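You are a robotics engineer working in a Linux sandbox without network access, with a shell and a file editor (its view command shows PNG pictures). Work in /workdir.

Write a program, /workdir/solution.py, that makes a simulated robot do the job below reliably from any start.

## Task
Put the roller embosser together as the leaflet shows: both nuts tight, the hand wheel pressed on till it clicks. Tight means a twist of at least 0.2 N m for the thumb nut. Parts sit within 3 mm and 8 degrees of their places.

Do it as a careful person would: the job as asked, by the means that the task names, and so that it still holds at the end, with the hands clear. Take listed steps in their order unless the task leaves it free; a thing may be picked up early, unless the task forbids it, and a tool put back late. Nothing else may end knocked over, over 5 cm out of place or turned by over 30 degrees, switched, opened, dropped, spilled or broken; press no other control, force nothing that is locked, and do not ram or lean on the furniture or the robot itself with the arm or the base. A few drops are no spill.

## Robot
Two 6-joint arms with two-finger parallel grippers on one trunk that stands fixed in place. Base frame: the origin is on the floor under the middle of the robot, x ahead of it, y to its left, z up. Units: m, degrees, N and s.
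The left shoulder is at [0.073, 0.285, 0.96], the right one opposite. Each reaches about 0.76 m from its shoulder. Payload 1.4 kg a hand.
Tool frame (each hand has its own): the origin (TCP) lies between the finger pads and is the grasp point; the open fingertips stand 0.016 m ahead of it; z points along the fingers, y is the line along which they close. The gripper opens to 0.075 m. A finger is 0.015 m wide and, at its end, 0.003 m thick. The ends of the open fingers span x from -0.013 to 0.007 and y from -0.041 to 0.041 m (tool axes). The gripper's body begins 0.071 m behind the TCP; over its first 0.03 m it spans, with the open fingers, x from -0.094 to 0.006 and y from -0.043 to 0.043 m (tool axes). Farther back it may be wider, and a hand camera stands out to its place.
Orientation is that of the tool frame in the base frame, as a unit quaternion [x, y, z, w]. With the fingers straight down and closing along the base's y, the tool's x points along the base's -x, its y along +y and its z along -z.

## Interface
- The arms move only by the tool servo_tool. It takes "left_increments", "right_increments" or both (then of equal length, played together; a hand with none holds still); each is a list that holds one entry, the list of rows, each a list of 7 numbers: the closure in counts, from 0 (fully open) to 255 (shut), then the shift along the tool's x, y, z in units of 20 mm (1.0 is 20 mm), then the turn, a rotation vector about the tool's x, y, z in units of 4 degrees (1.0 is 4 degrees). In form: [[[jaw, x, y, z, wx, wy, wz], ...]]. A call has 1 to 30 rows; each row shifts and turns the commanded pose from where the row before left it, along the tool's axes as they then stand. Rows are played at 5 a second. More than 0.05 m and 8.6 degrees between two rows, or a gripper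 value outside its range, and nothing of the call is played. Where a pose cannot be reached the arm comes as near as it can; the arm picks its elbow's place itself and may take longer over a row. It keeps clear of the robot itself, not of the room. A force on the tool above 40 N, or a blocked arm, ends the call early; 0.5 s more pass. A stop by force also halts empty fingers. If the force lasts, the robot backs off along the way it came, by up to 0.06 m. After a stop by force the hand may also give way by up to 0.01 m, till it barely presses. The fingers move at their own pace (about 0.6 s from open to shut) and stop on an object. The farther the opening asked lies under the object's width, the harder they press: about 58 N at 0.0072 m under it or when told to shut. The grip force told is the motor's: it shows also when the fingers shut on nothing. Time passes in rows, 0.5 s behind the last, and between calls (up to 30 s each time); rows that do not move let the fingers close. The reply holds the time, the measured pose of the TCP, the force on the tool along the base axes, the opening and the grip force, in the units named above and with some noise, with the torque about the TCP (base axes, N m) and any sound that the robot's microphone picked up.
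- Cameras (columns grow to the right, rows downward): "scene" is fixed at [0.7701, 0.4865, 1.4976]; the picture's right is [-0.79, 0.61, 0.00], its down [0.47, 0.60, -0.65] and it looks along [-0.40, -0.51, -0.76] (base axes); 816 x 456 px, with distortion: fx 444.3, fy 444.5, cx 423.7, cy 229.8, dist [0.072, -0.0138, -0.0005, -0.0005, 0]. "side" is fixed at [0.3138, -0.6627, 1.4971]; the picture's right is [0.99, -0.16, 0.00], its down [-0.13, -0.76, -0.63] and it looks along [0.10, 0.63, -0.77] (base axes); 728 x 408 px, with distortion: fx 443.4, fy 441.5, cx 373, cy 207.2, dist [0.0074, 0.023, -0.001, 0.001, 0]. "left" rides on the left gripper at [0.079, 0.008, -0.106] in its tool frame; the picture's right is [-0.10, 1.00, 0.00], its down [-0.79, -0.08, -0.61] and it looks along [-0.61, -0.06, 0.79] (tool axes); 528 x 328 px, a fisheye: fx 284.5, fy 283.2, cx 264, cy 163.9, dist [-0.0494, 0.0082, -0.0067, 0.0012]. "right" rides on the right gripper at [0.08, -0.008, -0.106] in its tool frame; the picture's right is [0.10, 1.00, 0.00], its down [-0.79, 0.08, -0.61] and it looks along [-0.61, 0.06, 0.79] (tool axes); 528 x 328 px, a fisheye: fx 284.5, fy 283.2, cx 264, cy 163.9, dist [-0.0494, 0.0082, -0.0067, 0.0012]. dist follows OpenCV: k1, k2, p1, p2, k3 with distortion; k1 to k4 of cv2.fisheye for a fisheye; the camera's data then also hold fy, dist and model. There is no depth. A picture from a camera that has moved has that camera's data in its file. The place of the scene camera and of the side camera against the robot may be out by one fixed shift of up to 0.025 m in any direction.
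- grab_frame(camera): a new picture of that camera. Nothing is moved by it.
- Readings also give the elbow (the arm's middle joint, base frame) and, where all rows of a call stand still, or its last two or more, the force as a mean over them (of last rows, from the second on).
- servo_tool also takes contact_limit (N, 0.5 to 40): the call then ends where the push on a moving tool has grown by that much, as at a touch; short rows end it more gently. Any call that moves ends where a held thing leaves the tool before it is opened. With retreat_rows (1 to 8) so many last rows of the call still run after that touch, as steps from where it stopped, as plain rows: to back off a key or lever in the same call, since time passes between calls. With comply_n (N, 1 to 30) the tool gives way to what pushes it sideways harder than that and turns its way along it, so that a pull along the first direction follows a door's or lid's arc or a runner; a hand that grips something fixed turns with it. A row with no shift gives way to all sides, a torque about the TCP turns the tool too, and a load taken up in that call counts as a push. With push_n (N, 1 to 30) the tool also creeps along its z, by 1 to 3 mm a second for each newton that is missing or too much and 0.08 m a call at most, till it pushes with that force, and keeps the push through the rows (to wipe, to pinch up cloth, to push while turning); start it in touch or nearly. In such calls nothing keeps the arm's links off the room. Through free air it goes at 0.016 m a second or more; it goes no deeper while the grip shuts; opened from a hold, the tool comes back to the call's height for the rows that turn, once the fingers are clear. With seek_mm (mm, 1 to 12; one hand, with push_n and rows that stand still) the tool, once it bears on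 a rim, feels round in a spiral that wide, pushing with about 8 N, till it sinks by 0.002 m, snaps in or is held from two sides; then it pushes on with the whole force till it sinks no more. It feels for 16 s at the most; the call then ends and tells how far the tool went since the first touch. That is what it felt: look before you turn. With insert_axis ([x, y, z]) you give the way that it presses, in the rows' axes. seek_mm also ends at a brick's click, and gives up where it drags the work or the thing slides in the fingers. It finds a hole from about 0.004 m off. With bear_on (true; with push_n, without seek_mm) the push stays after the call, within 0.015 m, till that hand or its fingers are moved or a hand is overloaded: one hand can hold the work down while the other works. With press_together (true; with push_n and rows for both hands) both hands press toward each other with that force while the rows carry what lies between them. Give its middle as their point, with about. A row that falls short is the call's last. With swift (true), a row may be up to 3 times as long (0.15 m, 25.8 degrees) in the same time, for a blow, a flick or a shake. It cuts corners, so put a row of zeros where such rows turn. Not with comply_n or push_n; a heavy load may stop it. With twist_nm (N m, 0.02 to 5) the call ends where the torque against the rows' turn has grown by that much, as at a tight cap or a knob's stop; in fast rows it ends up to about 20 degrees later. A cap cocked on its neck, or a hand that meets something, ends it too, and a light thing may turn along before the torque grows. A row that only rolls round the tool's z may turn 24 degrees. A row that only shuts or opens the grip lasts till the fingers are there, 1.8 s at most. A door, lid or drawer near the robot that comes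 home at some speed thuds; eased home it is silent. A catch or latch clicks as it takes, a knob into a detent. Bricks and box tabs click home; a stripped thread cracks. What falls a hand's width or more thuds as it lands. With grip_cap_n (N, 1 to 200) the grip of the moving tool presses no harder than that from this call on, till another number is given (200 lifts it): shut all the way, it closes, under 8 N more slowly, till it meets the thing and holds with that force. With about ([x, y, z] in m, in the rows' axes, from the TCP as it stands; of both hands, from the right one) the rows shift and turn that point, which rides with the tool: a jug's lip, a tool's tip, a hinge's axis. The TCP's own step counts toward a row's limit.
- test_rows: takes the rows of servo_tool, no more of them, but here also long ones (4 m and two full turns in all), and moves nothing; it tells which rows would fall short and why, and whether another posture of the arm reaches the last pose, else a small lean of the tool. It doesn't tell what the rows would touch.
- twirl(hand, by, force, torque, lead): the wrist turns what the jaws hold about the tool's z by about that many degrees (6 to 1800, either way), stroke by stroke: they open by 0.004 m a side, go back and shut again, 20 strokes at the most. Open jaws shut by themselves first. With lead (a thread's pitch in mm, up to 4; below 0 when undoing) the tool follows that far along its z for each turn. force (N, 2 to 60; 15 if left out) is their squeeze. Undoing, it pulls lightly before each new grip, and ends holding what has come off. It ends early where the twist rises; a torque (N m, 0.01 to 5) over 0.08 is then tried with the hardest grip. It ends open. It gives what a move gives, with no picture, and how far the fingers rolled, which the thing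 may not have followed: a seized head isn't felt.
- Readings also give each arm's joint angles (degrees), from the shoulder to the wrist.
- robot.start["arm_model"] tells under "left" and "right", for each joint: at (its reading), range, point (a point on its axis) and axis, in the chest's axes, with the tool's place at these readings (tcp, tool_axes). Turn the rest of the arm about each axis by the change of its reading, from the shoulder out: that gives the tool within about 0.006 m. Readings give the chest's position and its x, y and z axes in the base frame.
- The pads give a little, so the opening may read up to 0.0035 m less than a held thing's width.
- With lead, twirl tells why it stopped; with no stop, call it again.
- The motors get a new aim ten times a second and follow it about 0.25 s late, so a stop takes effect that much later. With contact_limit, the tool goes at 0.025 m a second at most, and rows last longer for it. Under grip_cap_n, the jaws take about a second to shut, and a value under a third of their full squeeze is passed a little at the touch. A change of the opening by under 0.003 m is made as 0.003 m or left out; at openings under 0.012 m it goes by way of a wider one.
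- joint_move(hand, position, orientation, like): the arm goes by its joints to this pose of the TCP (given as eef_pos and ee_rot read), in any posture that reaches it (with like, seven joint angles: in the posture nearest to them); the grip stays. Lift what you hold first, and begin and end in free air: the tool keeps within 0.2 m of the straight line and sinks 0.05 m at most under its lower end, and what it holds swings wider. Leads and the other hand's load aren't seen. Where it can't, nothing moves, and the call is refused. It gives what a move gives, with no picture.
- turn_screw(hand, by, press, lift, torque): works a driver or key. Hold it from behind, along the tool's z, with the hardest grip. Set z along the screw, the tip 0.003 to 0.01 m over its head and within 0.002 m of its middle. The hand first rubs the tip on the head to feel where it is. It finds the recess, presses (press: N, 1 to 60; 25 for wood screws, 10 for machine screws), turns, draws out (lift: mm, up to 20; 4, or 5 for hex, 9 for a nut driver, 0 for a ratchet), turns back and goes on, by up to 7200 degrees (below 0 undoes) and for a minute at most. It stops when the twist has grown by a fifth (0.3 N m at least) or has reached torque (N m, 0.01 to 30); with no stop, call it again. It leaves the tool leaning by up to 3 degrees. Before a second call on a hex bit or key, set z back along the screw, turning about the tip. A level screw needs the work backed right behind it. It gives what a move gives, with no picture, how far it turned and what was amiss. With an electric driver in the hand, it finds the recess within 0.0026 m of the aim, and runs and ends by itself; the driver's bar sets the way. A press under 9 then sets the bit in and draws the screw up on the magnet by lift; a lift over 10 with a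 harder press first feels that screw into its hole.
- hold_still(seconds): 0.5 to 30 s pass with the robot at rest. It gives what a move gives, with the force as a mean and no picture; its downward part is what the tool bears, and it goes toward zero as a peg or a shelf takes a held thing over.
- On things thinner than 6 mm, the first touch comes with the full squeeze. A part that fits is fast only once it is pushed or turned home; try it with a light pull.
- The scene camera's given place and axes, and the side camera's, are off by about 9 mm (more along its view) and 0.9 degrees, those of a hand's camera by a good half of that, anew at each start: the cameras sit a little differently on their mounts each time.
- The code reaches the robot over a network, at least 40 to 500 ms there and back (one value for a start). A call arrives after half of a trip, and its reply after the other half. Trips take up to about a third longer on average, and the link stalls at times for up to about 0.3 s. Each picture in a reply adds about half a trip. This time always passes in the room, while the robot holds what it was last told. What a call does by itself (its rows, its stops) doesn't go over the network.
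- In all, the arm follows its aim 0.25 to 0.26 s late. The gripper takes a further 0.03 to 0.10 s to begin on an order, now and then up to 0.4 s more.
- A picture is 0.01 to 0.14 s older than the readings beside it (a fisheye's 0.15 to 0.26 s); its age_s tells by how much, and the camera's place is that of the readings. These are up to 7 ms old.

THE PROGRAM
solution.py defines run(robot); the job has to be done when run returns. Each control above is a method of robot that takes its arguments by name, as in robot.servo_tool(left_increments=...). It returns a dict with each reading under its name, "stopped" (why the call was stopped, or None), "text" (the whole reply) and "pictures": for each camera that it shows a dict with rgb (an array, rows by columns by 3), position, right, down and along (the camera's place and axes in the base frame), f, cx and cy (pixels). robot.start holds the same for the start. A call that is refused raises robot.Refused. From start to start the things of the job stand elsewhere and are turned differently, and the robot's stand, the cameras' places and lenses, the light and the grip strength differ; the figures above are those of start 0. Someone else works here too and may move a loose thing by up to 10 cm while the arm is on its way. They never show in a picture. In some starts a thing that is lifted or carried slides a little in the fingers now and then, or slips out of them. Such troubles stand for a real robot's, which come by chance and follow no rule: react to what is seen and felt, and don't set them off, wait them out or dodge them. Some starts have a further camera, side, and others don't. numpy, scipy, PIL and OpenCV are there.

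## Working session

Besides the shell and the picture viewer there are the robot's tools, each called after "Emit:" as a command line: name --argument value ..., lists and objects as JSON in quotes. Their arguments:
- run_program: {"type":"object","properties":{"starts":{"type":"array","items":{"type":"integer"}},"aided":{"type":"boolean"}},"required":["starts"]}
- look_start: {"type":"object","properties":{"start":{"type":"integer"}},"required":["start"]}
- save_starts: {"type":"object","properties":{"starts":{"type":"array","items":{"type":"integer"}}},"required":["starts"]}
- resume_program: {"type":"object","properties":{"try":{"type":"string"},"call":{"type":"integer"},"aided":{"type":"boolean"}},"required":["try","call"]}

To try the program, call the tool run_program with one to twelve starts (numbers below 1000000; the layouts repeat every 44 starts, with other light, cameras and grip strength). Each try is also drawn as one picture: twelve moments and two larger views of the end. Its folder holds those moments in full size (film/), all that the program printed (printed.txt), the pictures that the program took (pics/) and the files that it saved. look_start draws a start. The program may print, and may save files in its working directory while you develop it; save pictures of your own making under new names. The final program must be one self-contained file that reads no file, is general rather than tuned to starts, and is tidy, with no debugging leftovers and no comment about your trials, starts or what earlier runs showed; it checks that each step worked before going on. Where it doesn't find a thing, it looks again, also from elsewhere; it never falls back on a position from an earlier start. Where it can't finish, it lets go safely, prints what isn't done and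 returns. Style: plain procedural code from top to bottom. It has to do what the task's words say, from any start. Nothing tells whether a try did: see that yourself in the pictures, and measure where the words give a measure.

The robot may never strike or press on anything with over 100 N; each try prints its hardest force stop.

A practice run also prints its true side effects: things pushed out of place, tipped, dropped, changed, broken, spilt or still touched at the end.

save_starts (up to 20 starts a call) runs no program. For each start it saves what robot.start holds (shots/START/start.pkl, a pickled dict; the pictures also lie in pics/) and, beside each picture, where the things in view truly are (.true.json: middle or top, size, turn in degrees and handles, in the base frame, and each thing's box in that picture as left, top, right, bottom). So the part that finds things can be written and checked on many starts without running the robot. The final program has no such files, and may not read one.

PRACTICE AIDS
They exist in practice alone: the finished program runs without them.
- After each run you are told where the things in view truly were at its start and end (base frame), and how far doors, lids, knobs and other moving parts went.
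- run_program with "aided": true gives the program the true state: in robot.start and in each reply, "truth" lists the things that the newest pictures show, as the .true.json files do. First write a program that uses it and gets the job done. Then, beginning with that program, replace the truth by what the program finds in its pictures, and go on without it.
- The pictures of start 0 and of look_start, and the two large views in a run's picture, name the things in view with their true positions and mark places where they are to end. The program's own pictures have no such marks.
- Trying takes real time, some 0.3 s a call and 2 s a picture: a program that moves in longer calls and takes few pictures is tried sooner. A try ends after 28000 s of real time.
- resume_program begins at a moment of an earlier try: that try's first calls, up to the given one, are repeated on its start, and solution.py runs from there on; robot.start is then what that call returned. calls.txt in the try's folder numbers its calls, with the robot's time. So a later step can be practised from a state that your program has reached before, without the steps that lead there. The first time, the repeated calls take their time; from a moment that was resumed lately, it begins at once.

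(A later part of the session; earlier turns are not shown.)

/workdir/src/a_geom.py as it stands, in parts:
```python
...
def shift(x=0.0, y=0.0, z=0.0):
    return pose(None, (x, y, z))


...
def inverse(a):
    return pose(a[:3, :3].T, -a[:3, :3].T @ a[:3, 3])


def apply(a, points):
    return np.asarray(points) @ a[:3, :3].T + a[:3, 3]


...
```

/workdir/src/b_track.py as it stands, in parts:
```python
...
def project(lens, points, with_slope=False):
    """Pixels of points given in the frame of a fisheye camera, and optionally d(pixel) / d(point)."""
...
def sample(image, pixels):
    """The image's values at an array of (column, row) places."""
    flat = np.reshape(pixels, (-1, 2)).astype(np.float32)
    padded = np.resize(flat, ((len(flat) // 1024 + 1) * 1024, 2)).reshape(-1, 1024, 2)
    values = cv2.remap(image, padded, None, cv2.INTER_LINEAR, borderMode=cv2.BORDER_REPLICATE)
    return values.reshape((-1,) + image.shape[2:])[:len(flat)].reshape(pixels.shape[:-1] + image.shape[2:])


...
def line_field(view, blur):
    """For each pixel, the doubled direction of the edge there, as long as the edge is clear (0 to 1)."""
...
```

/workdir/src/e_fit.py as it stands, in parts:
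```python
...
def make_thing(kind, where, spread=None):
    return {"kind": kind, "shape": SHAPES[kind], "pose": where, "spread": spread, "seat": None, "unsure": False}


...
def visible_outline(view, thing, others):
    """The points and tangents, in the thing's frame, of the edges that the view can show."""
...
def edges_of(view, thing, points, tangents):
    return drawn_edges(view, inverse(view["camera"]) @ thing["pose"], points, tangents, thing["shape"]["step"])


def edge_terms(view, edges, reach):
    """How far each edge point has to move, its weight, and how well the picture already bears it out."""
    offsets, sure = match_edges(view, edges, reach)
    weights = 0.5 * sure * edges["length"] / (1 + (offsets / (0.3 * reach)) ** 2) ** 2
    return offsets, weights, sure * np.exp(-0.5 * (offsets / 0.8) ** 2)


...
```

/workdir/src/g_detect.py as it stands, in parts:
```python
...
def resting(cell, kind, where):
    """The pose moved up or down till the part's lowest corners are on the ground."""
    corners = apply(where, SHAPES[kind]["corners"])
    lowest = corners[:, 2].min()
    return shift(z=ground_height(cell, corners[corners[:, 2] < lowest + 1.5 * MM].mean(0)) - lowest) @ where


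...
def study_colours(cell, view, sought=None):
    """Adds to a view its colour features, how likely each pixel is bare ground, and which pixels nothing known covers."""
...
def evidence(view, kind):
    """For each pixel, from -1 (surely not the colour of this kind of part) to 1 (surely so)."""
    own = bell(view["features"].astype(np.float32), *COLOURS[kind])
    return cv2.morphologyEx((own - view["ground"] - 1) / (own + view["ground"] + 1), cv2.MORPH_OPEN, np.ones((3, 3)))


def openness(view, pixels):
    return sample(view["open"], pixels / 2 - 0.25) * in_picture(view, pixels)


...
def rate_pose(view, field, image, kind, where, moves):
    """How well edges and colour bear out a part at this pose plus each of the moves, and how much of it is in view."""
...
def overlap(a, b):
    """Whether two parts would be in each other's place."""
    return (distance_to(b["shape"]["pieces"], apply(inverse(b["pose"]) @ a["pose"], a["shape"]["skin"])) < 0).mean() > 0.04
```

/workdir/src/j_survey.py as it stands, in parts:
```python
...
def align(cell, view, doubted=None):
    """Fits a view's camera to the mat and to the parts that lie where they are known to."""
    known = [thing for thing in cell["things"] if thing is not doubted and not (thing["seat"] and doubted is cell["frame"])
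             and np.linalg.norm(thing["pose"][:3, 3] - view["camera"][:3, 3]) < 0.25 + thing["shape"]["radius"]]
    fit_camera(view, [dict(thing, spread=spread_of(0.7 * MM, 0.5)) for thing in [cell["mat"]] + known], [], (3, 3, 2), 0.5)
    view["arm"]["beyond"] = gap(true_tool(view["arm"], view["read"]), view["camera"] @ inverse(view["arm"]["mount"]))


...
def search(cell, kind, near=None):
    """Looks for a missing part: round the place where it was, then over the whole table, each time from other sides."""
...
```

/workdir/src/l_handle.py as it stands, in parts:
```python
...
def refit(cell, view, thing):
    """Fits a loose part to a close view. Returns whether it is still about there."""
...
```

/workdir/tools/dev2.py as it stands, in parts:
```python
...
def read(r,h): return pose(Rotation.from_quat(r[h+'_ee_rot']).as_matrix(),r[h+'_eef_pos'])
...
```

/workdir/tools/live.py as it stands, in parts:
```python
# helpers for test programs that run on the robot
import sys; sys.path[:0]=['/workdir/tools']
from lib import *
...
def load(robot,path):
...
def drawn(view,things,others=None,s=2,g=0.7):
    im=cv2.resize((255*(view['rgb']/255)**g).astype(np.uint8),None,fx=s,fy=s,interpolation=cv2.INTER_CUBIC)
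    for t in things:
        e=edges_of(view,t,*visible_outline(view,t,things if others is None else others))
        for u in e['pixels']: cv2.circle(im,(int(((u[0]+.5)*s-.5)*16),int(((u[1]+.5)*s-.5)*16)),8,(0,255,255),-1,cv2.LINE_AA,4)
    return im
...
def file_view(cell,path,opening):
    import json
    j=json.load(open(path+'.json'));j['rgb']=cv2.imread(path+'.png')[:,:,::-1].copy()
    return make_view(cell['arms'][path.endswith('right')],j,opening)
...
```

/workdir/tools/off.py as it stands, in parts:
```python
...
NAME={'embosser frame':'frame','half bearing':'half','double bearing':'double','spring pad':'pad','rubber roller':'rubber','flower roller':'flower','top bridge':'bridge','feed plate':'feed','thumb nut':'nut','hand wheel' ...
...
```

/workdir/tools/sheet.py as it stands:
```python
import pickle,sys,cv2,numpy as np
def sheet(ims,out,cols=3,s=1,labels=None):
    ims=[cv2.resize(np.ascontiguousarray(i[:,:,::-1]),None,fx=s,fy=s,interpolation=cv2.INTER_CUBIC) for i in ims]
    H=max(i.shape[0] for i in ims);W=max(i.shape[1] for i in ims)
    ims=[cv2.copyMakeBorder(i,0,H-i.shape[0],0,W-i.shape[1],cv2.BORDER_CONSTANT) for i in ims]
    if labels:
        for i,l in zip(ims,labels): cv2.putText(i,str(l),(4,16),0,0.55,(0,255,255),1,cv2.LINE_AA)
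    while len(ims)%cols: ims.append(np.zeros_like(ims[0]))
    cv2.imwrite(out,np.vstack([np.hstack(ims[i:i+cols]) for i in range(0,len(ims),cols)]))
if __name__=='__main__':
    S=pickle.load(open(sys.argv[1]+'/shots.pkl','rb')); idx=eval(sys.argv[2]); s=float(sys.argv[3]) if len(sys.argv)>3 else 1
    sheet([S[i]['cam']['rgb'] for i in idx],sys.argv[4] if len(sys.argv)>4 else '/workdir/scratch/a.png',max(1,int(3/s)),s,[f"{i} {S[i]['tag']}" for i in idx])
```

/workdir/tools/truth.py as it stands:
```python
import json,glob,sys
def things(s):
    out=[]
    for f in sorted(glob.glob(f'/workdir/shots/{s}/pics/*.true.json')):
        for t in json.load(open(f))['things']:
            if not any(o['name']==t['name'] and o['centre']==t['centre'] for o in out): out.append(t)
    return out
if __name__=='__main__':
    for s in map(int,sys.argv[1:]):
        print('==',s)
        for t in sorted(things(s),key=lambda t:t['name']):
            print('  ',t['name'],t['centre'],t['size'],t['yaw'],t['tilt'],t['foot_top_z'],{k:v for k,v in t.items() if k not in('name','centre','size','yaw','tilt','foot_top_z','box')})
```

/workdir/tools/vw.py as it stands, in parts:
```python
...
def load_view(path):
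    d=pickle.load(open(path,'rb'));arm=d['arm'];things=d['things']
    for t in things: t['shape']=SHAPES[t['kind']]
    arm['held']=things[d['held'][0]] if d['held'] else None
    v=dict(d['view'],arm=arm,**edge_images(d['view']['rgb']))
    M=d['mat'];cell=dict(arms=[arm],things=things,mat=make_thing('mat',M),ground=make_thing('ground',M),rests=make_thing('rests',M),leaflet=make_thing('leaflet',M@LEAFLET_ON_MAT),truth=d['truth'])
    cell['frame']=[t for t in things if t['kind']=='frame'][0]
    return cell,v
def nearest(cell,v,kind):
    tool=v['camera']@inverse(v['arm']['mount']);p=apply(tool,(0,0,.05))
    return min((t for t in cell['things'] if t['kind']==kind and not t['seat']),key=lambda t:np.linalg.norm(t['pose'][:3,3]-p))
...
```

View /workdir/scratch/v.png

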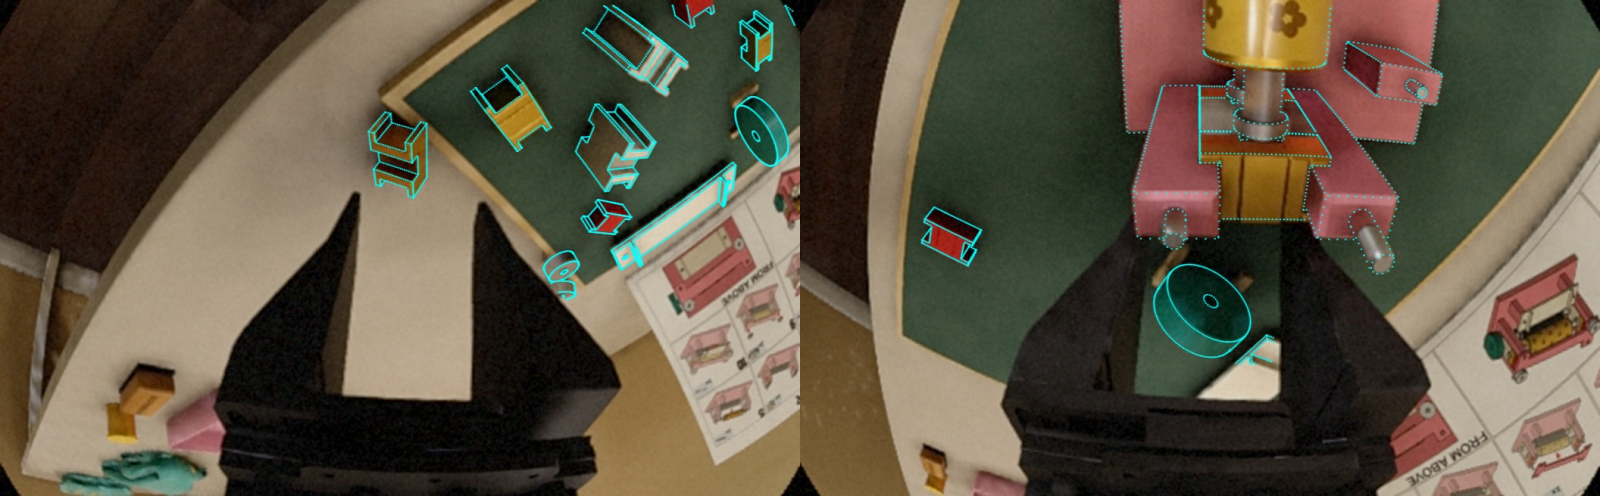

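```bash
cd /workdir; cat > scratch/d2.py <<'E'
import glob,re,sys,numpy as np
rows=[]
for f in sorted(glob.glob('runs/03[4-9]_*/log.txt')+glob.glob('runs/04*/log.txt')):
    L=[l for l in open(f).read().split('\n') if 'stops so' not in l];seat=None
    for i,l in enumerate(L):
        m=re.search(r'==== SEAT (\d+)',l)
        if m: seat=int(m[1])
        if 'CHECK' in l:
            t=[(np.array([float(x) for x in a.split(',')]),int(b)) for a,b in re.findall(r'array\(\[([^\]]*)\]\), (\d+)',l)]
            t=min(t,key=lambda x:abs(x[0][2]-1)) if t else None
            fits=[re.search(r'fit (\w+) ([\d.]+) c([\d.]+) \[([^\]]*)\]',x) for x in L[i+1:i+3]]
            s,k=[(m[1]=='True',float(m[2]),float(m[3]),[float(x) for x in m[4].split()]) for m in fits]
            ok=s[0] and s[1]>k[1]-.02
            rows.append((f[5:17],l.split()[0],seat,t,s,k,ok))
for r in rows:
    f,c,seat,t,s,k,ok=r
    z=t[0][2] if t else None
    good=t is not None and (abs(z)<2.5 or seat in(11,12) and z<8)
    if good and (s[1]<k[1]+.06 or not s[0]) or not good and (t is not None or s[0] or k[0]):
        print(f,c,seat,'GOOD' if good else 'BAD ',t and (t[0].tolist(),t[1]),'seated',s[:3],s[3][2],'stuck',k[:3],k[3][2],'ok' if ok else '')
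print(len(rows))
E
python3 scratch/d2.py
```

```text
034_start13/ [266] 8 GOOD ([-0.1, -0.4, 0.0], 0) seated (True, 0.3, 0.86) 1.34 stuck (False, 0.25, 0.31) 14.4 ok
034_start13/ [604] 12 GOOD ([-0.7, 1.6, 0.0], 0) seated (False, 0.08, 0.15) -0.1 stuck (False, 0.1, 0.1) 11.97 
034_start13/ [608] 12 GOOD ([-0.7, 1.6, 0.0], 0) seated (False, 0.08, 0.12) -0.1 stuck (False, 0.08, 0.1) 11.95 
034_start13/ [612] 12 GOOD ([-0.7, 1.6, 0.0], 0) seated (False, 0.09, 0.1) -0.11 stuck (False, 0.08, 0.08) 11.97 
034_start17/ [455] 13 GOOD ([-0.5, -1.3, -0.5], 0) seated (True, 0.55, 0.92) 1.37 stuck (True, 0.5, 0.81) 4.6 ok
036_start104 [534] 13 GOOD ([-0.2, -0.4, -0.5], 0) seated (True, 0.59, 0.83) 0.28 stuck (True, 0.53, 0.78) 3.42 ok
036_start152 [284] 7 BAD  ([-0.7, -1.0, 4.0], 175) seated (True, 0.26, 0.8) 0.03 stuck (True, 0.29, 0.86) 4.52 
036_start152 [286] 7 BAD  ([-0.7, -1.0, 4.0], 175) seated (True, 0.22, 0.82) 1.1 stuck (True, 0.31, 0.93) 4.59 
036_start152 [288] 7 BAD  ([-0.7, -1.0, 4.0], 175) seated (True, 0.24, 0.82) 0.07 stuck (True, 0.33, 0.94) 4.37 
036_start248 [217] 4 BAD  ([-2.6, 0.2, 49.0], 47) seated (False, 0.07, 0.1) 1.34 stuck (False, 0.12, 0.11) 14.46 
036_start248 [219] 4 BAD  ([-2.6, 0.2, 49.0], 47) seated (False, 0.09, 0.17) -0.17 stuck (False, 0.09, 0.82) 47.32 
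036_start248 [221] 4 BAD  ([-2.6, 0.2, 49.0], 47) seated (False, 0.06, 0.18) -0.09 stuck (False, 0.09, 0.19) 3.88 
036_start322 [175] 4 BAD  ([0.2, -0.4, 4.0], 178) seated (True, 0.24, 0.96) 1.34 stuck (True, 0.51, 1.0) 4.57 
036_start322 [177] 4 BAD  ([0.2, -0.4, 4.0], 178) seated (True, 0.22, 0.96) 1.46 stuck (True, 0.52, 0.99) 4.95 
036_start322 [179] 4 BAD  ([0.2, -0.4, 4.0], 178) seated (True, 0.22, 0.96) 1.28 stuck (True, 0.41, 0.98) 4.46 
036_start420 [92] 0 GOOD ([-0.3, -0.7, 0.0], 0) seated (True, 0.19, 0.91) -0.16 stuck (True, 0.19, 0.89) 4.19 ok
036_start420 [298] 8 GOOD ([-0.3, -0.7, 0.0], 0) seated (True, 0.27, 0.84) 0.04 stuck (False, 0.24, 0.28) 16.92 ok
036_start469 [219] 4 BAD  ([1.6, -0.1, 49.0], 44) seated (False, 0.06, 0.36) -0.12 stuck (False, 0.05, 0.8) 41.92 
036_start469 [221] 4 BAD  ([1.6, -0.1, 49.0], 44) seated (False, 0.1, 0.49) 1.66 stuck (False, 0.1, 0.61) 17.2 
036_start469 [223] 4 BAD  ([1.6, -0.1, 49.0], 44) seated (False, 0.1, 0.37) 1.73 stuck (False, 0.1, 0.49) 17.25 
036_start569 [525] 14 GOOD ([1.5, -0.6, -1.0], 90) seated (False, 0.2, 0.59) -0.09 stuck (False, 0.08, 0.63) -0.05 
039_start576 [211] 4 BAD  ([0.2, -0.5, 4.0], 2) seated (True, 0.2, 0.93) -0.13 stuck (True, 0.53, 0.99) 4.57 
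039_start576 [213] 4 BAD  ([0.2, -0.5, 4.0], 2) seated (True, 0.22, 0.92) -0.2 stuck (True, 0.54, 0.99) 4.75 
039_start576 [215] 4 BAD  ([0.2, -0.5, 4.0], 2) seated (True, 0.24, 0.95) 1.19 stuck (True, 0.48, 0.99) 4.71 
039_start576 [363] 7 BAD  ([0.2, -0.5, 4.0], 175) seated (True, 0.22, 0.93) 1.62 stuck (True, 0.45, 0.95) 4.6 
039_start576 [365] 7 BAD  ([0.2, -0.5, 4.0], 175) seated (False, 0.15, 0.92) 1.35 stuck (True, 0.31, 0.96) 4.38 
039_start576 [367] 7 BAD  ([0.2, -0.5, 4.0], 175) seated (False, 0.18, 0.84) 1.65 stuck (True, 0.29, 0.94) 4.56 
039_start583 [277] 7 BAD  ([-0.1, 1.0, 4.0], 175) seated (False, 0.1, 0.91) 1.63 stuck (True, 0.3, 0.95) 4.58 
039_start583 [279] 7 BAD  ([-0.1, 1.0, 4.0], 175) seated (False, 0.09, 0.89) 1.38 stuck (True, 0.21, 0.92) 4.31 
039_start583 [281] 7 BAD  ([-0.1, 1.0, 4.0], 175) seated (False, 0.09, 0.84) 1.64 stuck (True, 0.23, 0.9) 4.51 
039_start583 [436] 11 GOOD ([-0.3, -0.5, 0.0], 0) seated (False, 0.24, 0.74) 1.13 stuck (False, 0.04, 0.69) 4.56 
039_start583 [438] 11 GOOD ([-0.3, -0.5, 0.0], 0) seated (False, 0.18, 0.69) 0.03 stuck (False, 0.04, 0.63) 9.59 
039_start583 [691] 14 GOOD ([1.5, 0.3, -1.0], 90) seated (False, 0.24, 0.67) 0.03 stuck (False, 0.11, 0.01) 0.0 
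039_start583 [693] 14 GOOD ([1.5, 0.3, -1.0], 90) seated (False, 0.24, 0.63) -0.34 stuck (False, 0.09, 0.2) -0.2 
039_start583 [695] 14 GOOD ([1.5, 0.3, -1.0], 90) seated (False, 0.2, 0.52) -0.4 stuck (False, 0.07, 0.15) -0.23 
039_start587 [192] 2 GOOD ([7.6, -0.9, 2.0], 92) seated (True, 0.38, 0.74) 1.76 stuck (True, 0.52, 0.75) 3.32 
039_start587 [194] 2 GOOD ([7.6, -0.9, 2.0], 92) seated (True, 0.38, 0.74) 1.9 stuck (True, 0.45, 0.72) 3.48 
039_start587 [196] 2 GOOD ([7.6, -0.9, 2.0], 92) seated (True, 0.33, 0.73) 2.47 stuck (True, 0.42, 0.73) 3.07 
039_start590 [361] 6 BAD  ([-0.4, 0.1, 5.0], 0) seated (True, 0.22, 0.85) 1.32 stuck (True, 0.23, 0.93) 6.68 ok
039_start597 [243] 4 BAD  ([0.7, 0.6, 4.0], 2) seated (True, 0.32, 0.98) 1.64 stuck (True, 0.49, 0.97) 4.48 
039_start597 [245] 4 BAD  ([0.7, 0.6, 4.0], 2) seated (True, 0.27, 0.96) 1.93 stuck (True, 0.47, 0.98) 4.62 
039_start597 [247] 4 BAD  ([0.7, 0.6, 4.0], 2) seated (True, 0.2, 0.93) -0.34 stuck (True, 0.46, 0.98) 4.89 
039_start597 [626] 14 GOOD ([3.6, 0.5, -1.0], 90) seated (False, 0.14, 0.8) -0.18 stuck (True, 0.53, 0.93) 0.06 
039_start597 [628] 14 GOOD ([3.6, 0.5, -1.0], 90) seated (True, 0.28, 0.91) -0.06 stuck (True, 0.58, 0.94) 0.44 
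039_start599 [304] 5 BAD  ([-1.2, -0.5, 3.0], 92) seated (True, 0.39, 0.82) 1.59 stuck (True, 0.53, 0.83) 3.53 
039_start599 [306] 5 BAD  ([-1.2, -0.5, 3.0], 92) seated (True, 0.35, 0.81) 1.6 stuck (True, 0.41, 0.81) 3.33 
039_start599 [308] 5 BAD  ([-1.2, -0.5, 3.0], 92) seated (True, 0.28, 0.76) 1.92 stuck (True, 0.45, 0.8) 3.54 
498
```

```bash
cd /workdir; cat tools/vw.py; cat tools/lib.py; cat tools/ed.py; ls runs/03[4-9]*/*hover*.view | wc -l; ls runs/03[4-9]*/*check*.view | wc -l; du -sh runs; df -h /workdir | tail -1
```

```text
from off import *
def load_view(path):
    d=pickle.load(open(path,'rb'));arm=d['arm'];things=d['things']
    for t in things: t['shape']=SHAPES[t['kind']]
    arm['held']=things[d['held'][0]] if d['held'] else None
    v=dict(d['view'],arm=arm,**edge_images(d['view']['rgb']))
    M=d['mat'];cell=dict(arms=[arm],things=things,mat=make_thing('mat',M),ground=make_thing('ground',M),rests=make_thing('rests',M),leaflet=make_thing('leaflet',M@LEAFLET_ON_MAT),truth=d['truth'])
    cell['frame']=[t for t in things if t['kind']=='frame'][0]
    return cell,v
def nearest(cell,v,kind):
    tool=v['camera']@inverse(v['arm']['mount']);p=apply(tool,(0,0,.05))
    return min((t for t in cell['things'] if t['kind']==kind and not t['seat']),key=lambda t:np.linalg.norm(t['pose'][:3,3]-p))
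def true_of(cell,t):
    return min((u for u in cell['truth'] if NAME.get(u['name'])==t['kind']),key=lambda u:np.linalg.norm(t['pose'][:3,3]-u['centre']))
def cut(view,t,things=(),others=None,r=36,s=4):
    u=project(view['lens'],apply(inverse(view['camera']),t['pose'][:3,3][None]))[0]
    return cv2.getRectSubPix(drawn(view,things,others,s),(2*r*s,2*r*s),(float(u[0]*s),float(u[1]*s)))
def label(im,text):
    im=im.copy();cv2.putText(im,text,(2,12),0,.42,(255,255,0),1,cv2.LINE_AA);return im
def grid(ims,cols,name):
    ims=list(ims);ims+= [0*ims[0]]*(-len(ims)%cols)
    cv2.imwrite(name,np.vstack([np.hstack(ims[i:i+cols]) for i in range(0,len(ims),cols)])[:,:,::-1])
import glob,pickle,sys,os,time
def src(*names):
    g={}
    code=''.join(open(f).read() for f in sorted(glob.glob('/workdir/src/*.py')) if not names or os.path.basename(f)[0] in names)
    return code
def sub(f,a,b):
    f='/workdir/src/'+f if '/' not in f else f
    s=open(f).read(); assert s.count(a)==1,(f,a,s.count(a)); open(f,'w').write(s.replace(a,b))
def redef(f,name,new):
    """replace the top-level function `name`"""
    import re
    f='/workdir/src/'+f if '/' not in f else f
    s=open(f).read(); m=re.search(r'^def '+name+r'\(.*?(?=\n\n\n|\Z)',s,re.S|re.M); assert m,name
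    end='\n' if m.end()==len(s) else ''
    open(f,'w').write(s[:m.start()]+new.strip('\n')+end+s[m.end():])
627
498
3.3G	runs
/dev/vda        252G  5.3G   76G   7% /
```

```bash
cd /workdir; for s in 591 587 576 581; do echo == $s; grep -v '   r[0-9]' runs/039_start$s/log.txt | grep -v ' lag \|stops so far\|SAVED\|  fit \|look F' | tail -22 | cut -c1-200; done
```

```text
== 591
[252]   slide_down 3.0 -> 1.7
[252]   slip_past_collar 3.0 -> 1.7
[252]   home True [-0.31 -1.16  1.69]
[254] put_in True
[256] CHECK true [(array([-0.3, -0.1,  0. ]), 180)]
[256] ==== SEAT 7 upper half bearing t=345
[256] PLAN half t=345 cpu 1.9 right cost 66 moves 2 rise 0.0 open 33 w 19 skew 0
[258] hover True 0.53 [ 0.31  0.3  -0.17  0.01 -0.   -0.36] match 0.80 beyond [-0.17  0.23 -0.31 -0.    0.02  0.22]
[264] take True w 18.4 [-0.99  0.   -0.41  0.   -0.16  0.  ]
[264] SET DOWN
[265] DROPPED half at [292.93 -83.19 840.07]
[267] FORGET half [292.93 -83.19 840.07]
[267] SEARCH half [ 0.29 -0.08  0.75] t=361
[271] SEARCHED half 0 t=364 [(array([237., 340., 756.]), 90)] true [(array([ 304., -123.,  762.]), 152), (array([407.,   3., 780.]), 0), (array([407.,   3., 824.]), 180)]
[271] PLAN half t=364 cpu 6.7 left cost 194 moves 3 rise 0.0 open 28 w 14 skew 0
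[274] hover False 0.29 [   7.23   -7.62   -0.02    0.      0.   -179.94] match 0.86 beyond [-0.92 -1.39 -0.06 -0.11  0.07 -0.26]
[274] FORGET half [244.59 332.   756.45]
[274] SEARCH half [0.24 0.33 0.75] t=378
[379] SEARCHED half 1 t=540 [(array([407.,   4., 822.]), 180)] true []
[379] SEARCH half None t=540
[473] SEARCHED half 1 t=693 [(array([407.,   4., 822.]), 180)] true [(array([347., 152., 780.]), 0), (array([ 304., -123.,  762.]), 152), (array([407.,   3., 780.]), 0), (array([407.,   3., 824.]), 18
[474] END t=697 cpu 100
== 587
[399] take True w 18.6 [2.25 0.   0.89 0.   0.08 0.  ]
[400] DROPPED double at [566.2    0.58 871.53]
[402] FORGET double [566.2    0.58 871.53]
[402] SEARCH double [0.57 0.   0.75] t=789
[407] SEARCHED double 0 t=799 [(array([630.,  13., 747.]), 90)] true [(array([631.,  11., 749.]), 90), (array([435.,   2., 802.]), 0)]
[407] PLAN double t=799 cpu 10.4 None
[407] FORGET double [630.04  12.56 747.41]
[407] SEARCH double [0.63 0.01 0.75] t=799
[411] SEARCHED double 0 t=817 [(array([630.,  13., 748.]), 90)] true [(array([631.,  11., 749.]), 90)]
[411] PLAN double t=817 cpu 10.3 None
[411] MAKE ROOM
[411] PLAN double t=817 cpu 9.9 None
[411] FORGET double [629.85  12.62 747.59]
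[411] SEARCH double [0.63 0.01 0.75] t=817
[415] SEARCHED double 0 t=845 [(array([630.,  13., 748.]), 90)] true [(array([631.,  11., 749.]), 90)]
[415] PLAN double t=845 cpu 9.5 None
[415] MAKE ROOM
[415] PLAN double t=845 cpu 9.6 None
[415] FORGET double [629.76  12.76 747.63]
[415] SEARCH double [0.63 0.01 0.75] t=845
[419] SEARCHED double 0 t=872 [(array([630.,  13., 748.]), 90)] true [(array([631.,  11., 749.]), 90)]
[420] END t=877 cpu 139
== 576
[678] NOTE heard: thud
[678] DROPPED wheel at [467.2  -30.43 893.56]
[680] FORGET wheel [467.2  -30.43 893.56]
[680] SEARCH wheel [ 0.47 -0.03  0.75] t=1207
[684] SEARCHED wheel 0 t=1213 [(array([466., -16., 754.]), 90)] true [(array([466., -15., 756.]), 0)]
[684] PLAN wheel t=1213 cpu 1.6 None
[684] FORGET wheel [465.88 -16.43 753.99]
[684] SEARCH wheel [ 0.47 -0.02  0.75] t=1213
[688] SEARCHED wheel 0 t=1220 [(array([466., -17., 754.]), 90)] true [(array([466., -15., 756.]), 0)]
[688] PLAN wheel t=1220 cpu 1.4 None
[688] MAKE ROOM
[688] PLAN wheel t=1220 cpu 1.5 None
[688] FORGET wheel [465.66 -16.54 754.37]
[688] SEARCH wheel [ 0.47 -0.02  0.75] t=1220
[692] SEARCHED wheel 0 t=1227 [(array([466., -16., 754.]), 90)] true [(array([466., -15., 756.]), 0)]
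[692] PLAN wheel t=1227 cpu 1.5 None
[692] MAKE ROOM
[692] PLAN wheel t=1227 cpu 1.4 None
[692] FORGET wheel [465.81 -16.3  754.06]
[692] SEARCH wheel [ 0.47 -0.02  0.75] t=1227
[696] SEARCHED wheel 0 t=1235 [(array([466., -16., 754.]), 90)] true [(array([466., -15., 756.]), 0)]
[697] END t=1239 cpu 108
== 581
[680] NOTE heard: thud
[680] DROPPED wheel at [485.77 -74.92 896.37]
[682] FORGET wheel [485.77 -74.92 896.37]
[682] SEARCH wheel [ 0.49 -0.07  0.75] t=955
[686] SEARCHED wheel 0 t=959 [(array([ 522., -120.,  754.]), 90)] true [(array([ 523., -121.,  756.]), 180)]
[686] PLAN wheel t=959 cpu 1.2 None
[686] FORGET wheel [ 522.45 -120.32  754.33]
[686] SEARCH wheel [ 0.52 -0.12  0.75] t=959
[690] SEARCHED wheel 0 t=964 [(array([ 522., -120.,  755.]), 90)] true [(array([ 523., -121.,  756.]), 180)]
[690] PLAN wheel t=964 cpu 1.2 None
[690] MAKE ROOM
[690] PLAN wheel t=964 cpu 1.2 None
[690] FORGET wheel [ 522.48 -120.4   754.5 ]
[690] SEARCH wheel [ 0.52 -0.12  0.75] t=964
[694] SEARCHED wheel 0 t=971 [(array([ 522., -120.,  754.]), 90)] true [(array([ 523., -121.,  756.]), 180)]
[694] PLAN wheel t=971 cpu 1.2 None
[694] MAKE ROOM
[694] PLAN wheel t=971 cpu 1.1 None
[694] FORGET wheel [ 522.42 -120.35  754.39]
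[694] SEARCH wheel [ 0.52 -0.12  0.75] t=971
[698] SEARCHED wheel 0 t=977 [(array([ 523., -120.,  754.]), 90)] true [(array([ 523., -121.,  756.]), 180)]
[699] END t=980 cpu 59
```

```bash
cd /workdir; cp -r src scratch/src_bak6; cat > scratch/e1.py <<'E'
import sys;sys.path.insert(0,'/workdir/tools')
from vw import *
import re
rng=np.random.default_rng(int(sys.argv[1]))
def feats(cell,v,t):
    others=[o for o in cell['things'] if o is not t]
    e=edges_of(v,t,*visible_outline(v,t,others))
    if e['length'].sum()<30: return None
    L=e['length']/e['length'].sum()
    def sup(d): return edge_terms(v,dict(e,pixels=e['pixels']+d),2)[2]@L
    ring=[sup(r*np.array([np.cos(a),np.sin(a)])) for r in(4,7) for a in np.arange(8)*np.pi/4+r]
    study_colours(cell,v,t)
    col=rate_pose(v,line_field(v,2),evidence(v,t['kind']),t['kind'],t['pose'],np.zeros((1,3)))
    g=v['ground'];bare=cv2.morphologyEx(g/(g+20),cv2.MORPH_CLOSE,np.ones((1,1)))
    pts=apply(t['pose'],t['shape']['skin'][::5]);px=project(v['lens'],apply(inverse(v['camera']),pts));w=openness(v,px)
    return [e['length'].sum(),sup(0),np.mean(ring),np.max(ring),col[1][0]/(col[2]+.1),sample(bare,px)@w/(w.sum()+1e-6)]
fs=sorted(glob.glob('/workdir/runs/03[4-9]*/*hover*.view'))[int(sys.argv[1])::2];out=[]
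for f in fs:
    kind=f.split('_')[-1][:-5];cell,v=load_view(f)
    if not [t for t in cell['things'] if t['kind']==kind and not t['seat']]: continue
    t=nearest(cell,v,kind)
    tr=[u for u in cell['truth'] if NAME.get(u['name'])==kind]
    d=min([np.linalg.norm(t['pose'][:3,3]-u['centre']) for u in tr]+[1])
    x=feats(cell,v,t)
    if x: out.append((f[14:],kind,'pos' if d<.009 else 'neg' if d>.025 else 'off',x))
    if d<.009:
        for k in range(20):
            a=rng.uniform(0,6.28);g=make_thing(kind,resting(cell,kind,shift(*rng.uniform(.03,.09)*np.array([np.cos(a),np.sin(a),0]))@t['pose']))
            if not any(overlap(g,o) or np.linalg.norm(g['pose'][:3,3]-o['pose'][:3,3])<.035 for o in cell['things']): break
        else: continue
        cell['things'].append(g);refit(cell,v,g);x=feats(cell,v,g)
        if x: out.append((f[14:],kind,'syn',x))
pickle.dump(out,open('/workdir/scratch/hov%s.pkl'%sys.argv[1],'wb'))
E
export OMP_NUM_THREADS=1 OPENBLAS_NUM_THREADS=1; time (python3 scratch/e1.py 0 & python3 scratch/e1.py 1; wait)
```

```text
real	1m58.285s
user	3m42.412s
sys	0m4.764s
```

```bash
cd /workdir; cat > scratch/e2.py <<'E'
import pickle,numpy as np
np.set_printoptions(suppress=True,precision=2,linewidth=200)
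D=sum([pickle.load(open(f'scratch/hov{k}.pkl','rb')) for k in(0,1)],[])
for kind in 'half double pad nut wheel feed bridge rubber flower'.split():
    for lab in('pos','off','neg','syn'):
        A=np.array([x for f,k,l,x in D if k==kind and l==lab and x[0]>60])
        if not len(A): continue
        q=(0,3,50) if lab=='pos' else (50,90,97,100)
        print('%-7s'%kind,lab,'%3d'%len(A),'sup',np.percentile(A[:,1],q),'-mean',np.percentile(A[:,1]-A[:,2],q),'-max',np.percentile(A[:,1]-A[:,3],q),'col',np.percentile(A[:,4],q),'bare',np.percentile(A[:,5],100-np.array(q)))
E
python3 scratch/e2.py
```

```text
half    pos 166 sup [0.35 0.41 0.55] -mean [0.24 0.27 0.39] -max [0.08 0.13 0.2 ] col [-0.63 -0.32  0.08] bare [0.09 0.05 0.  ]
half    neg  21 sup [0.38 0.53 0.58 0.59] -mean [0.25 0.43 0.45 0.45] -max [0.03 0.21 0.24 0.27] col [-0.91 -0.9  -0.74 -0.73] bare [0.85 0.64 0.42 0.19]
half    syn 143 sup [0.12 0.38 0.44 0.52] -mean [0.06 0.26 0.34 0.42] -max [-0.    0.05  0.13  0.3 ] col [-0.87 -0.32 -0.13  0.44] bare [0.88 0.36 0.11 0.  ]
double  pos  92 sup [0.43 0.46 0.61] -mean [0.26 0.28 0.41] -max [-0.05  0.08  0.23] col [-0.71 -0.52  0.61] bare [0.9  0.79 0.17]
double  off   2 sup [0.42 0.43 0.43 0.44] -mean [0.3  0.32 0.32 0.32] -max [0.1  0.11 0.11 0.11] col [-0.21 -0.13 -0.12 -0.11] bare [0.67 0.65 0.64 0.64]
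double  neg  21 sup [0.19 0.39 0.45 0.47] -mean [0.12 0.21 0.34 0.38] -max [0.01 0.11 0.13 0.15] col [-0.39 -0.22  0.02  0.12] bare [0.64 0.5  0.24 0.17]
double  syn  85 sup [0.14 0.35 0.49 0.58] -mean [0.05 0.22 0.38 0.45] -max [-0.    0.07  0.17  0.24] col [-0.75 -0.18  0.    0.47] bare [0.88 0.33 0.01 0.  ]
pad     pos  57 sup [0.39 0.45 0.61] -mean [0.29 0.35 0.46] -max [0.12 0.15 0.22] col [0.27 0.34 0.58] bare [0. 0. 0.]
pad     syn  44 sup [0.18 0.47 0.51 0.62] -mean [0.12 0.36 0.41 0.48] -max [0.01 0.09 0.12 0.13] col [-0.91 -0.79 -0.72 -0.66] bare [0.9  0.57 0.11 0.01]
nut     pos  72 sup [0.4  0.43 0.73] -mean [0.29 0.32 0.57] -max [0.24 0.25 0.46] col [-0.89 -0.69  0.05] bare [0.68 0.59 0.17]
nut     neg   2 sup [0.07 0.11 0.12 0.12] -mean [0.02 0.03 0.04 0.04] -max [-0.01 -0.01 -0.01 -0.01] col [-0.89 -0.88 -0.88 -0.88] bare [0.96 0.93 0.93 0.93]
nut     syn  52 sup [0.11 0.3  0.48 0.59] -mean [0.04 0.18 0.35 0.4 ] -max [0.   0.06 0.09 0.13] col [-0.87 -0.5  -0.3   0.  ] bare [0.92 0.32 0.07 0.  ]
wheel   pos  26 sup [0.29 0.3  0.56] -mean [0.23 0.23 0.45] -max [0.08 0.15 0.31] col [0.17 0.32 0.64] bare [0.06 0.03 0.  ]
wheel   neg   6 sup [0.3  0.32 0.32 0.32] -mean [0.21 0.23 0.23 0.23] -max [0.09 0.11 0.11 0.11] col [0.01 0.17 0.19 0.19] bare [0.37 0.35 0.35 0.35]
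wheel   syn  20 sup [0.03 0.09 0.34 0.66] -mean [0.01 0.07 0.18 0.32] -max [-0.01  0.03  0.04  0.05] col [-0.78 -0.35 -0.26 -0.25] bare [0.86 0.31 0.3  0.3 ]
feed    pos  36 sup [0.44 0.48 0.69] -mean [0.21 0.25 0.48] -max [0.12 0.12 0.27] col [0.2  0.44 0.85] bare [0.16 0.08 0.01]
feed    syn  35 sup [0.09 0.27 0.35 0.36] -mean [0.04 0.17 0.2  0.25] -max [0.   0.02 0.03 0.09] col [-0.8  -0.49 -0.29 -0.24] bare [0.88 0.79 0.76 0.58]
bridge  pos  30 sup [0.73 0.75 0.84] -mean [0.55 0.58 0.67] -max [0.24 0.24 0.36] col [0.52 0.56 0.71] bare [0. 0. 0.]
bridge  syn  30 sup [0.04 0.23 0.38 0.45] -mean [0.01 0.15 0.29 0.33] -max [-0.    0.09  0.13  0.18] col [-0.72 -0.41 -0.4  -0.32] bare [0.87 0.6  0.49 0.3 ]
rubber  pos  18 sup [0.28 0.29 0.41] -mean [0.17 0.19 0.27] -max [0.1  0.1  0.15] col [0.83 0.84 0.91] bare [0.02 0.02 0.01]
rubber  off  22 sup [0.43 0.5  0.51 0.51] -mean [0.28 0.34 0.34 0.34] -max [0.16 0.19 0.21 0.22] col [0.92 0.96 0.98 1.  ] bare [0.01 0.   0.   0.  ]
rubber  syn  18 sup [0.15 0.3  0.45 0.59] -mean [0.08 0.2  0.3  0.41] -max [-0.    0.05  0.12  0.14] col [-0.36 -0.04  0.    0.  ] bare [0.66 0.29 0.14 0.  ]
flower  pos  34 sup [0.41 0.43 0.58] -mean [0.25 0.27 0.4 ] -max [0.14 0.15 0.21] col [0.52 0.52 0.7 ] bare [0.05 0.04 0.03]
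flower  syn  34 sup [0.1  0.25 0.34 0.4 ] -mean [0.05 0.18 0.24 0.29] -max [-0.    0.01  0.03  0.04] col [-0.95 -0.61 -0.45 -0.22] bare [0.86 0.75 0.6  0.53]
```

```bash
cd /workdir; ls runs/039_start590/pics | head -40 | tr '\n' ' '; head -30 runs/039_start590/calls.txt | cut -c1-100; cat tools/off.py | head -60; ls runs/039_start590 | grep -v "jpg\|view" | tr '\n' ' '
```

```text
000_left.json 000_left.png 000_right.json 000_right.png 000_scene.json 000_scene.png 000_side.json 000_side.png 002_left.json 002_left.png 003_right.json 003_right.png 005_left.json 005_left.png 008_left.json 008_left.png 010_left.json 010_left.png 013_left.json 013_left.png 017_right.json 017_right.png 019_right.json 019_right.png 021_right.json 021_right.png 024_right.json 024_right.png 026_right.json 026_right.png 028_right.json 028_right.png 032_left.json 032_left.png 047_left.json 047_left.png 051_right.json 051_right.png 061_right.json 061_right.png 1 2.5 s servo_tool
2 2.5 s grab_frame
3 2.6 s grab_frame
4 5.0 s servo_tool
5 5.0 s grab_frame
6 6.9 s servo_tool
7 6.9 s grab_frame
8 9.3 s servo_tool
9 9.4 s grab_frame
10 11.4 s servo_tool
11 11.5 s grab_frame
12 13.9 s servo_tool
13 17.3 s servo_tool
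14 17.4 s grab_frame
15 19.4 s servo_tool
16 19.5 s grab_frame
17 21.3 s servo_tool
18 21.4 s grab_frame
19 23.6 s servo_tool
20 23.6 s grab_frame
21 25.3 s servo_tool
22 25.3 s grab_frame
23 27.2 s servo_tool
24 27.2 s grab_frame
25 44.2 s servo_tool
26 46.6 s servo_tool
27 46.6 s grab_frame
28 47.7 s servo_tool
29 48.9 s servo_tool
30 49.9 s servo_tool
# offline helpers
import sys; sys.path[:0]=['/workdir/tools']
from lib import *
exec(src())
from sheet import sheet
from truth import things as truth_of
np.set_printoptions(suppress=True,precision=2,linewidth=200)
U=np.array([1000]*3+[57.3]*3)
NAME={'embosser frame':'frame','half bearing':'half','double bearing':'double','spring pad':'pad','rubber roller':'rubber','flower roller':'flower','top bridge':'bridge','feed plate':'feed','thumb nut':'nut','hand wheel':'wheel'}
def drawn(view,things,others=None,s=2,g=0.7):
    im=cv2.resize((255*(view['rgb']/255)**g).astype(np.uint8),None,fx=s,fy=s,interpolation=cv2.INTER_CUBIC)
    for t in things:
        e=edges_of(view,t,*visible_outline(view,t,things if others is None else others))
        for u in e['pixels']: cv2.circle(im,(int(((u[0]+.5)*s-.5)*16),int(((u[1]+.5)*s-.5)*16)),8,(0,255,255),-1,cv2.LINE_AA,4)
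    return im
def load_survey(path):
    R,A,T=pickle.load(open(path,'rb'))
    for a in A: a.update(error=usual_error(a),mount=a['given mount'],held=None,beyond=np.zeros(6));a['error weights']=first_error_weights(a)
    V=[]
    for r in R:
        v=dict(r,arm=A[r['hand']=='right'],**edge_images(r['rgb']));v['camera']=expected_camera(v);V.append(v)
    return {'arms':A,'things':[],'fixed':[]},V
def report(cell,s,T=None):
    T=T or truth_of(s);mat=cell['mat'];T0=truth_of(s%44)
    w=[t for t in T0 if t['name']=='hand wheel'][0];M=shift(*w['centre'])@turn(Z,w['yaw']+180)@shift(-.026,.19,-.024);C=M@inverse(mat['pose']);out=[]
    for kind,n in COUNTS.items():
        F=[f for f in cell['things'] if f['kind']==kind];o=kind[:3]
        for f in F:
            c=apply(C@f['pose'],{'frame':(0,0,.056),'rubber':(.0095,0,0)}.get(kind,(0,0,0)))
            t=min((t for t in T if NAME.get(t['name'])==kind),key=lambda t:np.linalg.norm(c-t['centre']));d=np.linalg.norm(c-t['centre'])*1000
            tilt=angle_between(f['pose'][:3,2],Z);dt=abs(tilt-t['tilt'])
            if kind in('rubber','flower','wheel'): dt=0
            if kind=='frame': dt=abs((heading(f['pose'][:3,0])-t['yaw']+180)%360-180)
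            if kind in('double','pad','nut'): dt=min(dt,abs(180-tilt-t['tilt']))
            o+=f" {f['support']*100:.0f}"+(f"!!({d:.0f},{tilt:.0f}|{t['tilt']})" if d>4 or dt>8 else '')
        if len(F)<n: o+=' !!MISSING'
        out.append(o)
    return f"mat {mat['support']:.2f} {gap(M,mat['pose'])[:3]*1000} "+' '.join(out)
def truth_cell(s):
    """a cell with true poses and nominal arms"""
    T=truth_of(s);w=[t for t in T if t['name']=='hand wheel'][0];M=shift(*w['centre'])@turn(Z,w['yaw']+180)@shift(-.026,.19,-.024)
    st=pickle.load(open(f'/workdir/shots/{s}/start.pkl','rb'))
    cell=make_cell(type('R',(),{'start':st}))
    cell['mat']=make_thing('mat',M);cell.update(ground=make_thing("ground",M),rests=make_thing("rests",M),leaflet=make_thing("leaflet",M@LEAFLET_ON_MAT))
    for t in T:
        k=NAME.get(t['name'])
        if not k: continue
        R=turn(Z,t['yaw']);c=np.array(t['centre'])
        if k in('rubber','flower','wheel'): R=pose(M[:3,:3])@turn(Z,-90)
        elif t['tilt']==180: R=R@turn(X,180)
        elif abs(t['tilt']-90)<3: R=R@turn(Y,90)
        elif t['tilt']>1:
            b=beyond_mat(cell,c);o=M[:3,b.argmax()];o=o*np.sign(o@(c-M[:3,3]));tl=t['tilt']
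            R=turn(np.cross(Z,o),min(tl,180-tl))@R@(turn(X,180) if tl>90 else np.eye(4))
        P=shift(*c)@R@shift(*-np.array({'frame':(0,0,.056),'rubber':(.0095,0,0)}.get(k,(0,0,0))))
        cell['things'].append(make_thing(k,P))
    cell['frame']=[t for t in cell['things'] if t['kind']=='frame'][0]
    return cell
calls.txt film film.png log.txt moves.txt pics placed.pkl printed.txt s0.pkl s1.pkl s2.pkl s3.pkl s4.pkl s5.pkl s6.pkl search296.pkl search363.pkl search80.pkl solution.py surveyed.pkl 
```

```bash
cd /workdir; cat > scratch/e3.py <<'E'
import sys;sys.path.insert(0,'/workdir/tools')
from live import *
import json
def tour_views(cell,d,n=14):
    fs=[f[:-4] for f in sorted(glob.glob(d+'/pics/*.png')) if f.endswith(('left.png','right.png'))][4:n]
    return [file_view(cell,f,NEARLY_SHUT) for f in fs]
if __name__=='__main__':
  ims=[]
  for r in sys.argv[1:]:
    d='/workdir/runs/'+r;cell=load(None,d+'/surveyed.pkl');V=tour_views(cell,d)
    for k in(2,5,7):
        v=V[k];align(cell,v);ims.append(drawn(v,[cell['leaflet'],cell['mat']],[],1,.8))
  cv2.imwrite('/workdir/scratch/v.png',np.vstack([np.hstack(ims[i:i+3]) for i in range(0,len(ims),3)])[:,:,::-1])
E
cd scratch; python3 e3.py 039_start590 039_start587 039_start583 036_start104
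```

```text
(no output)
```

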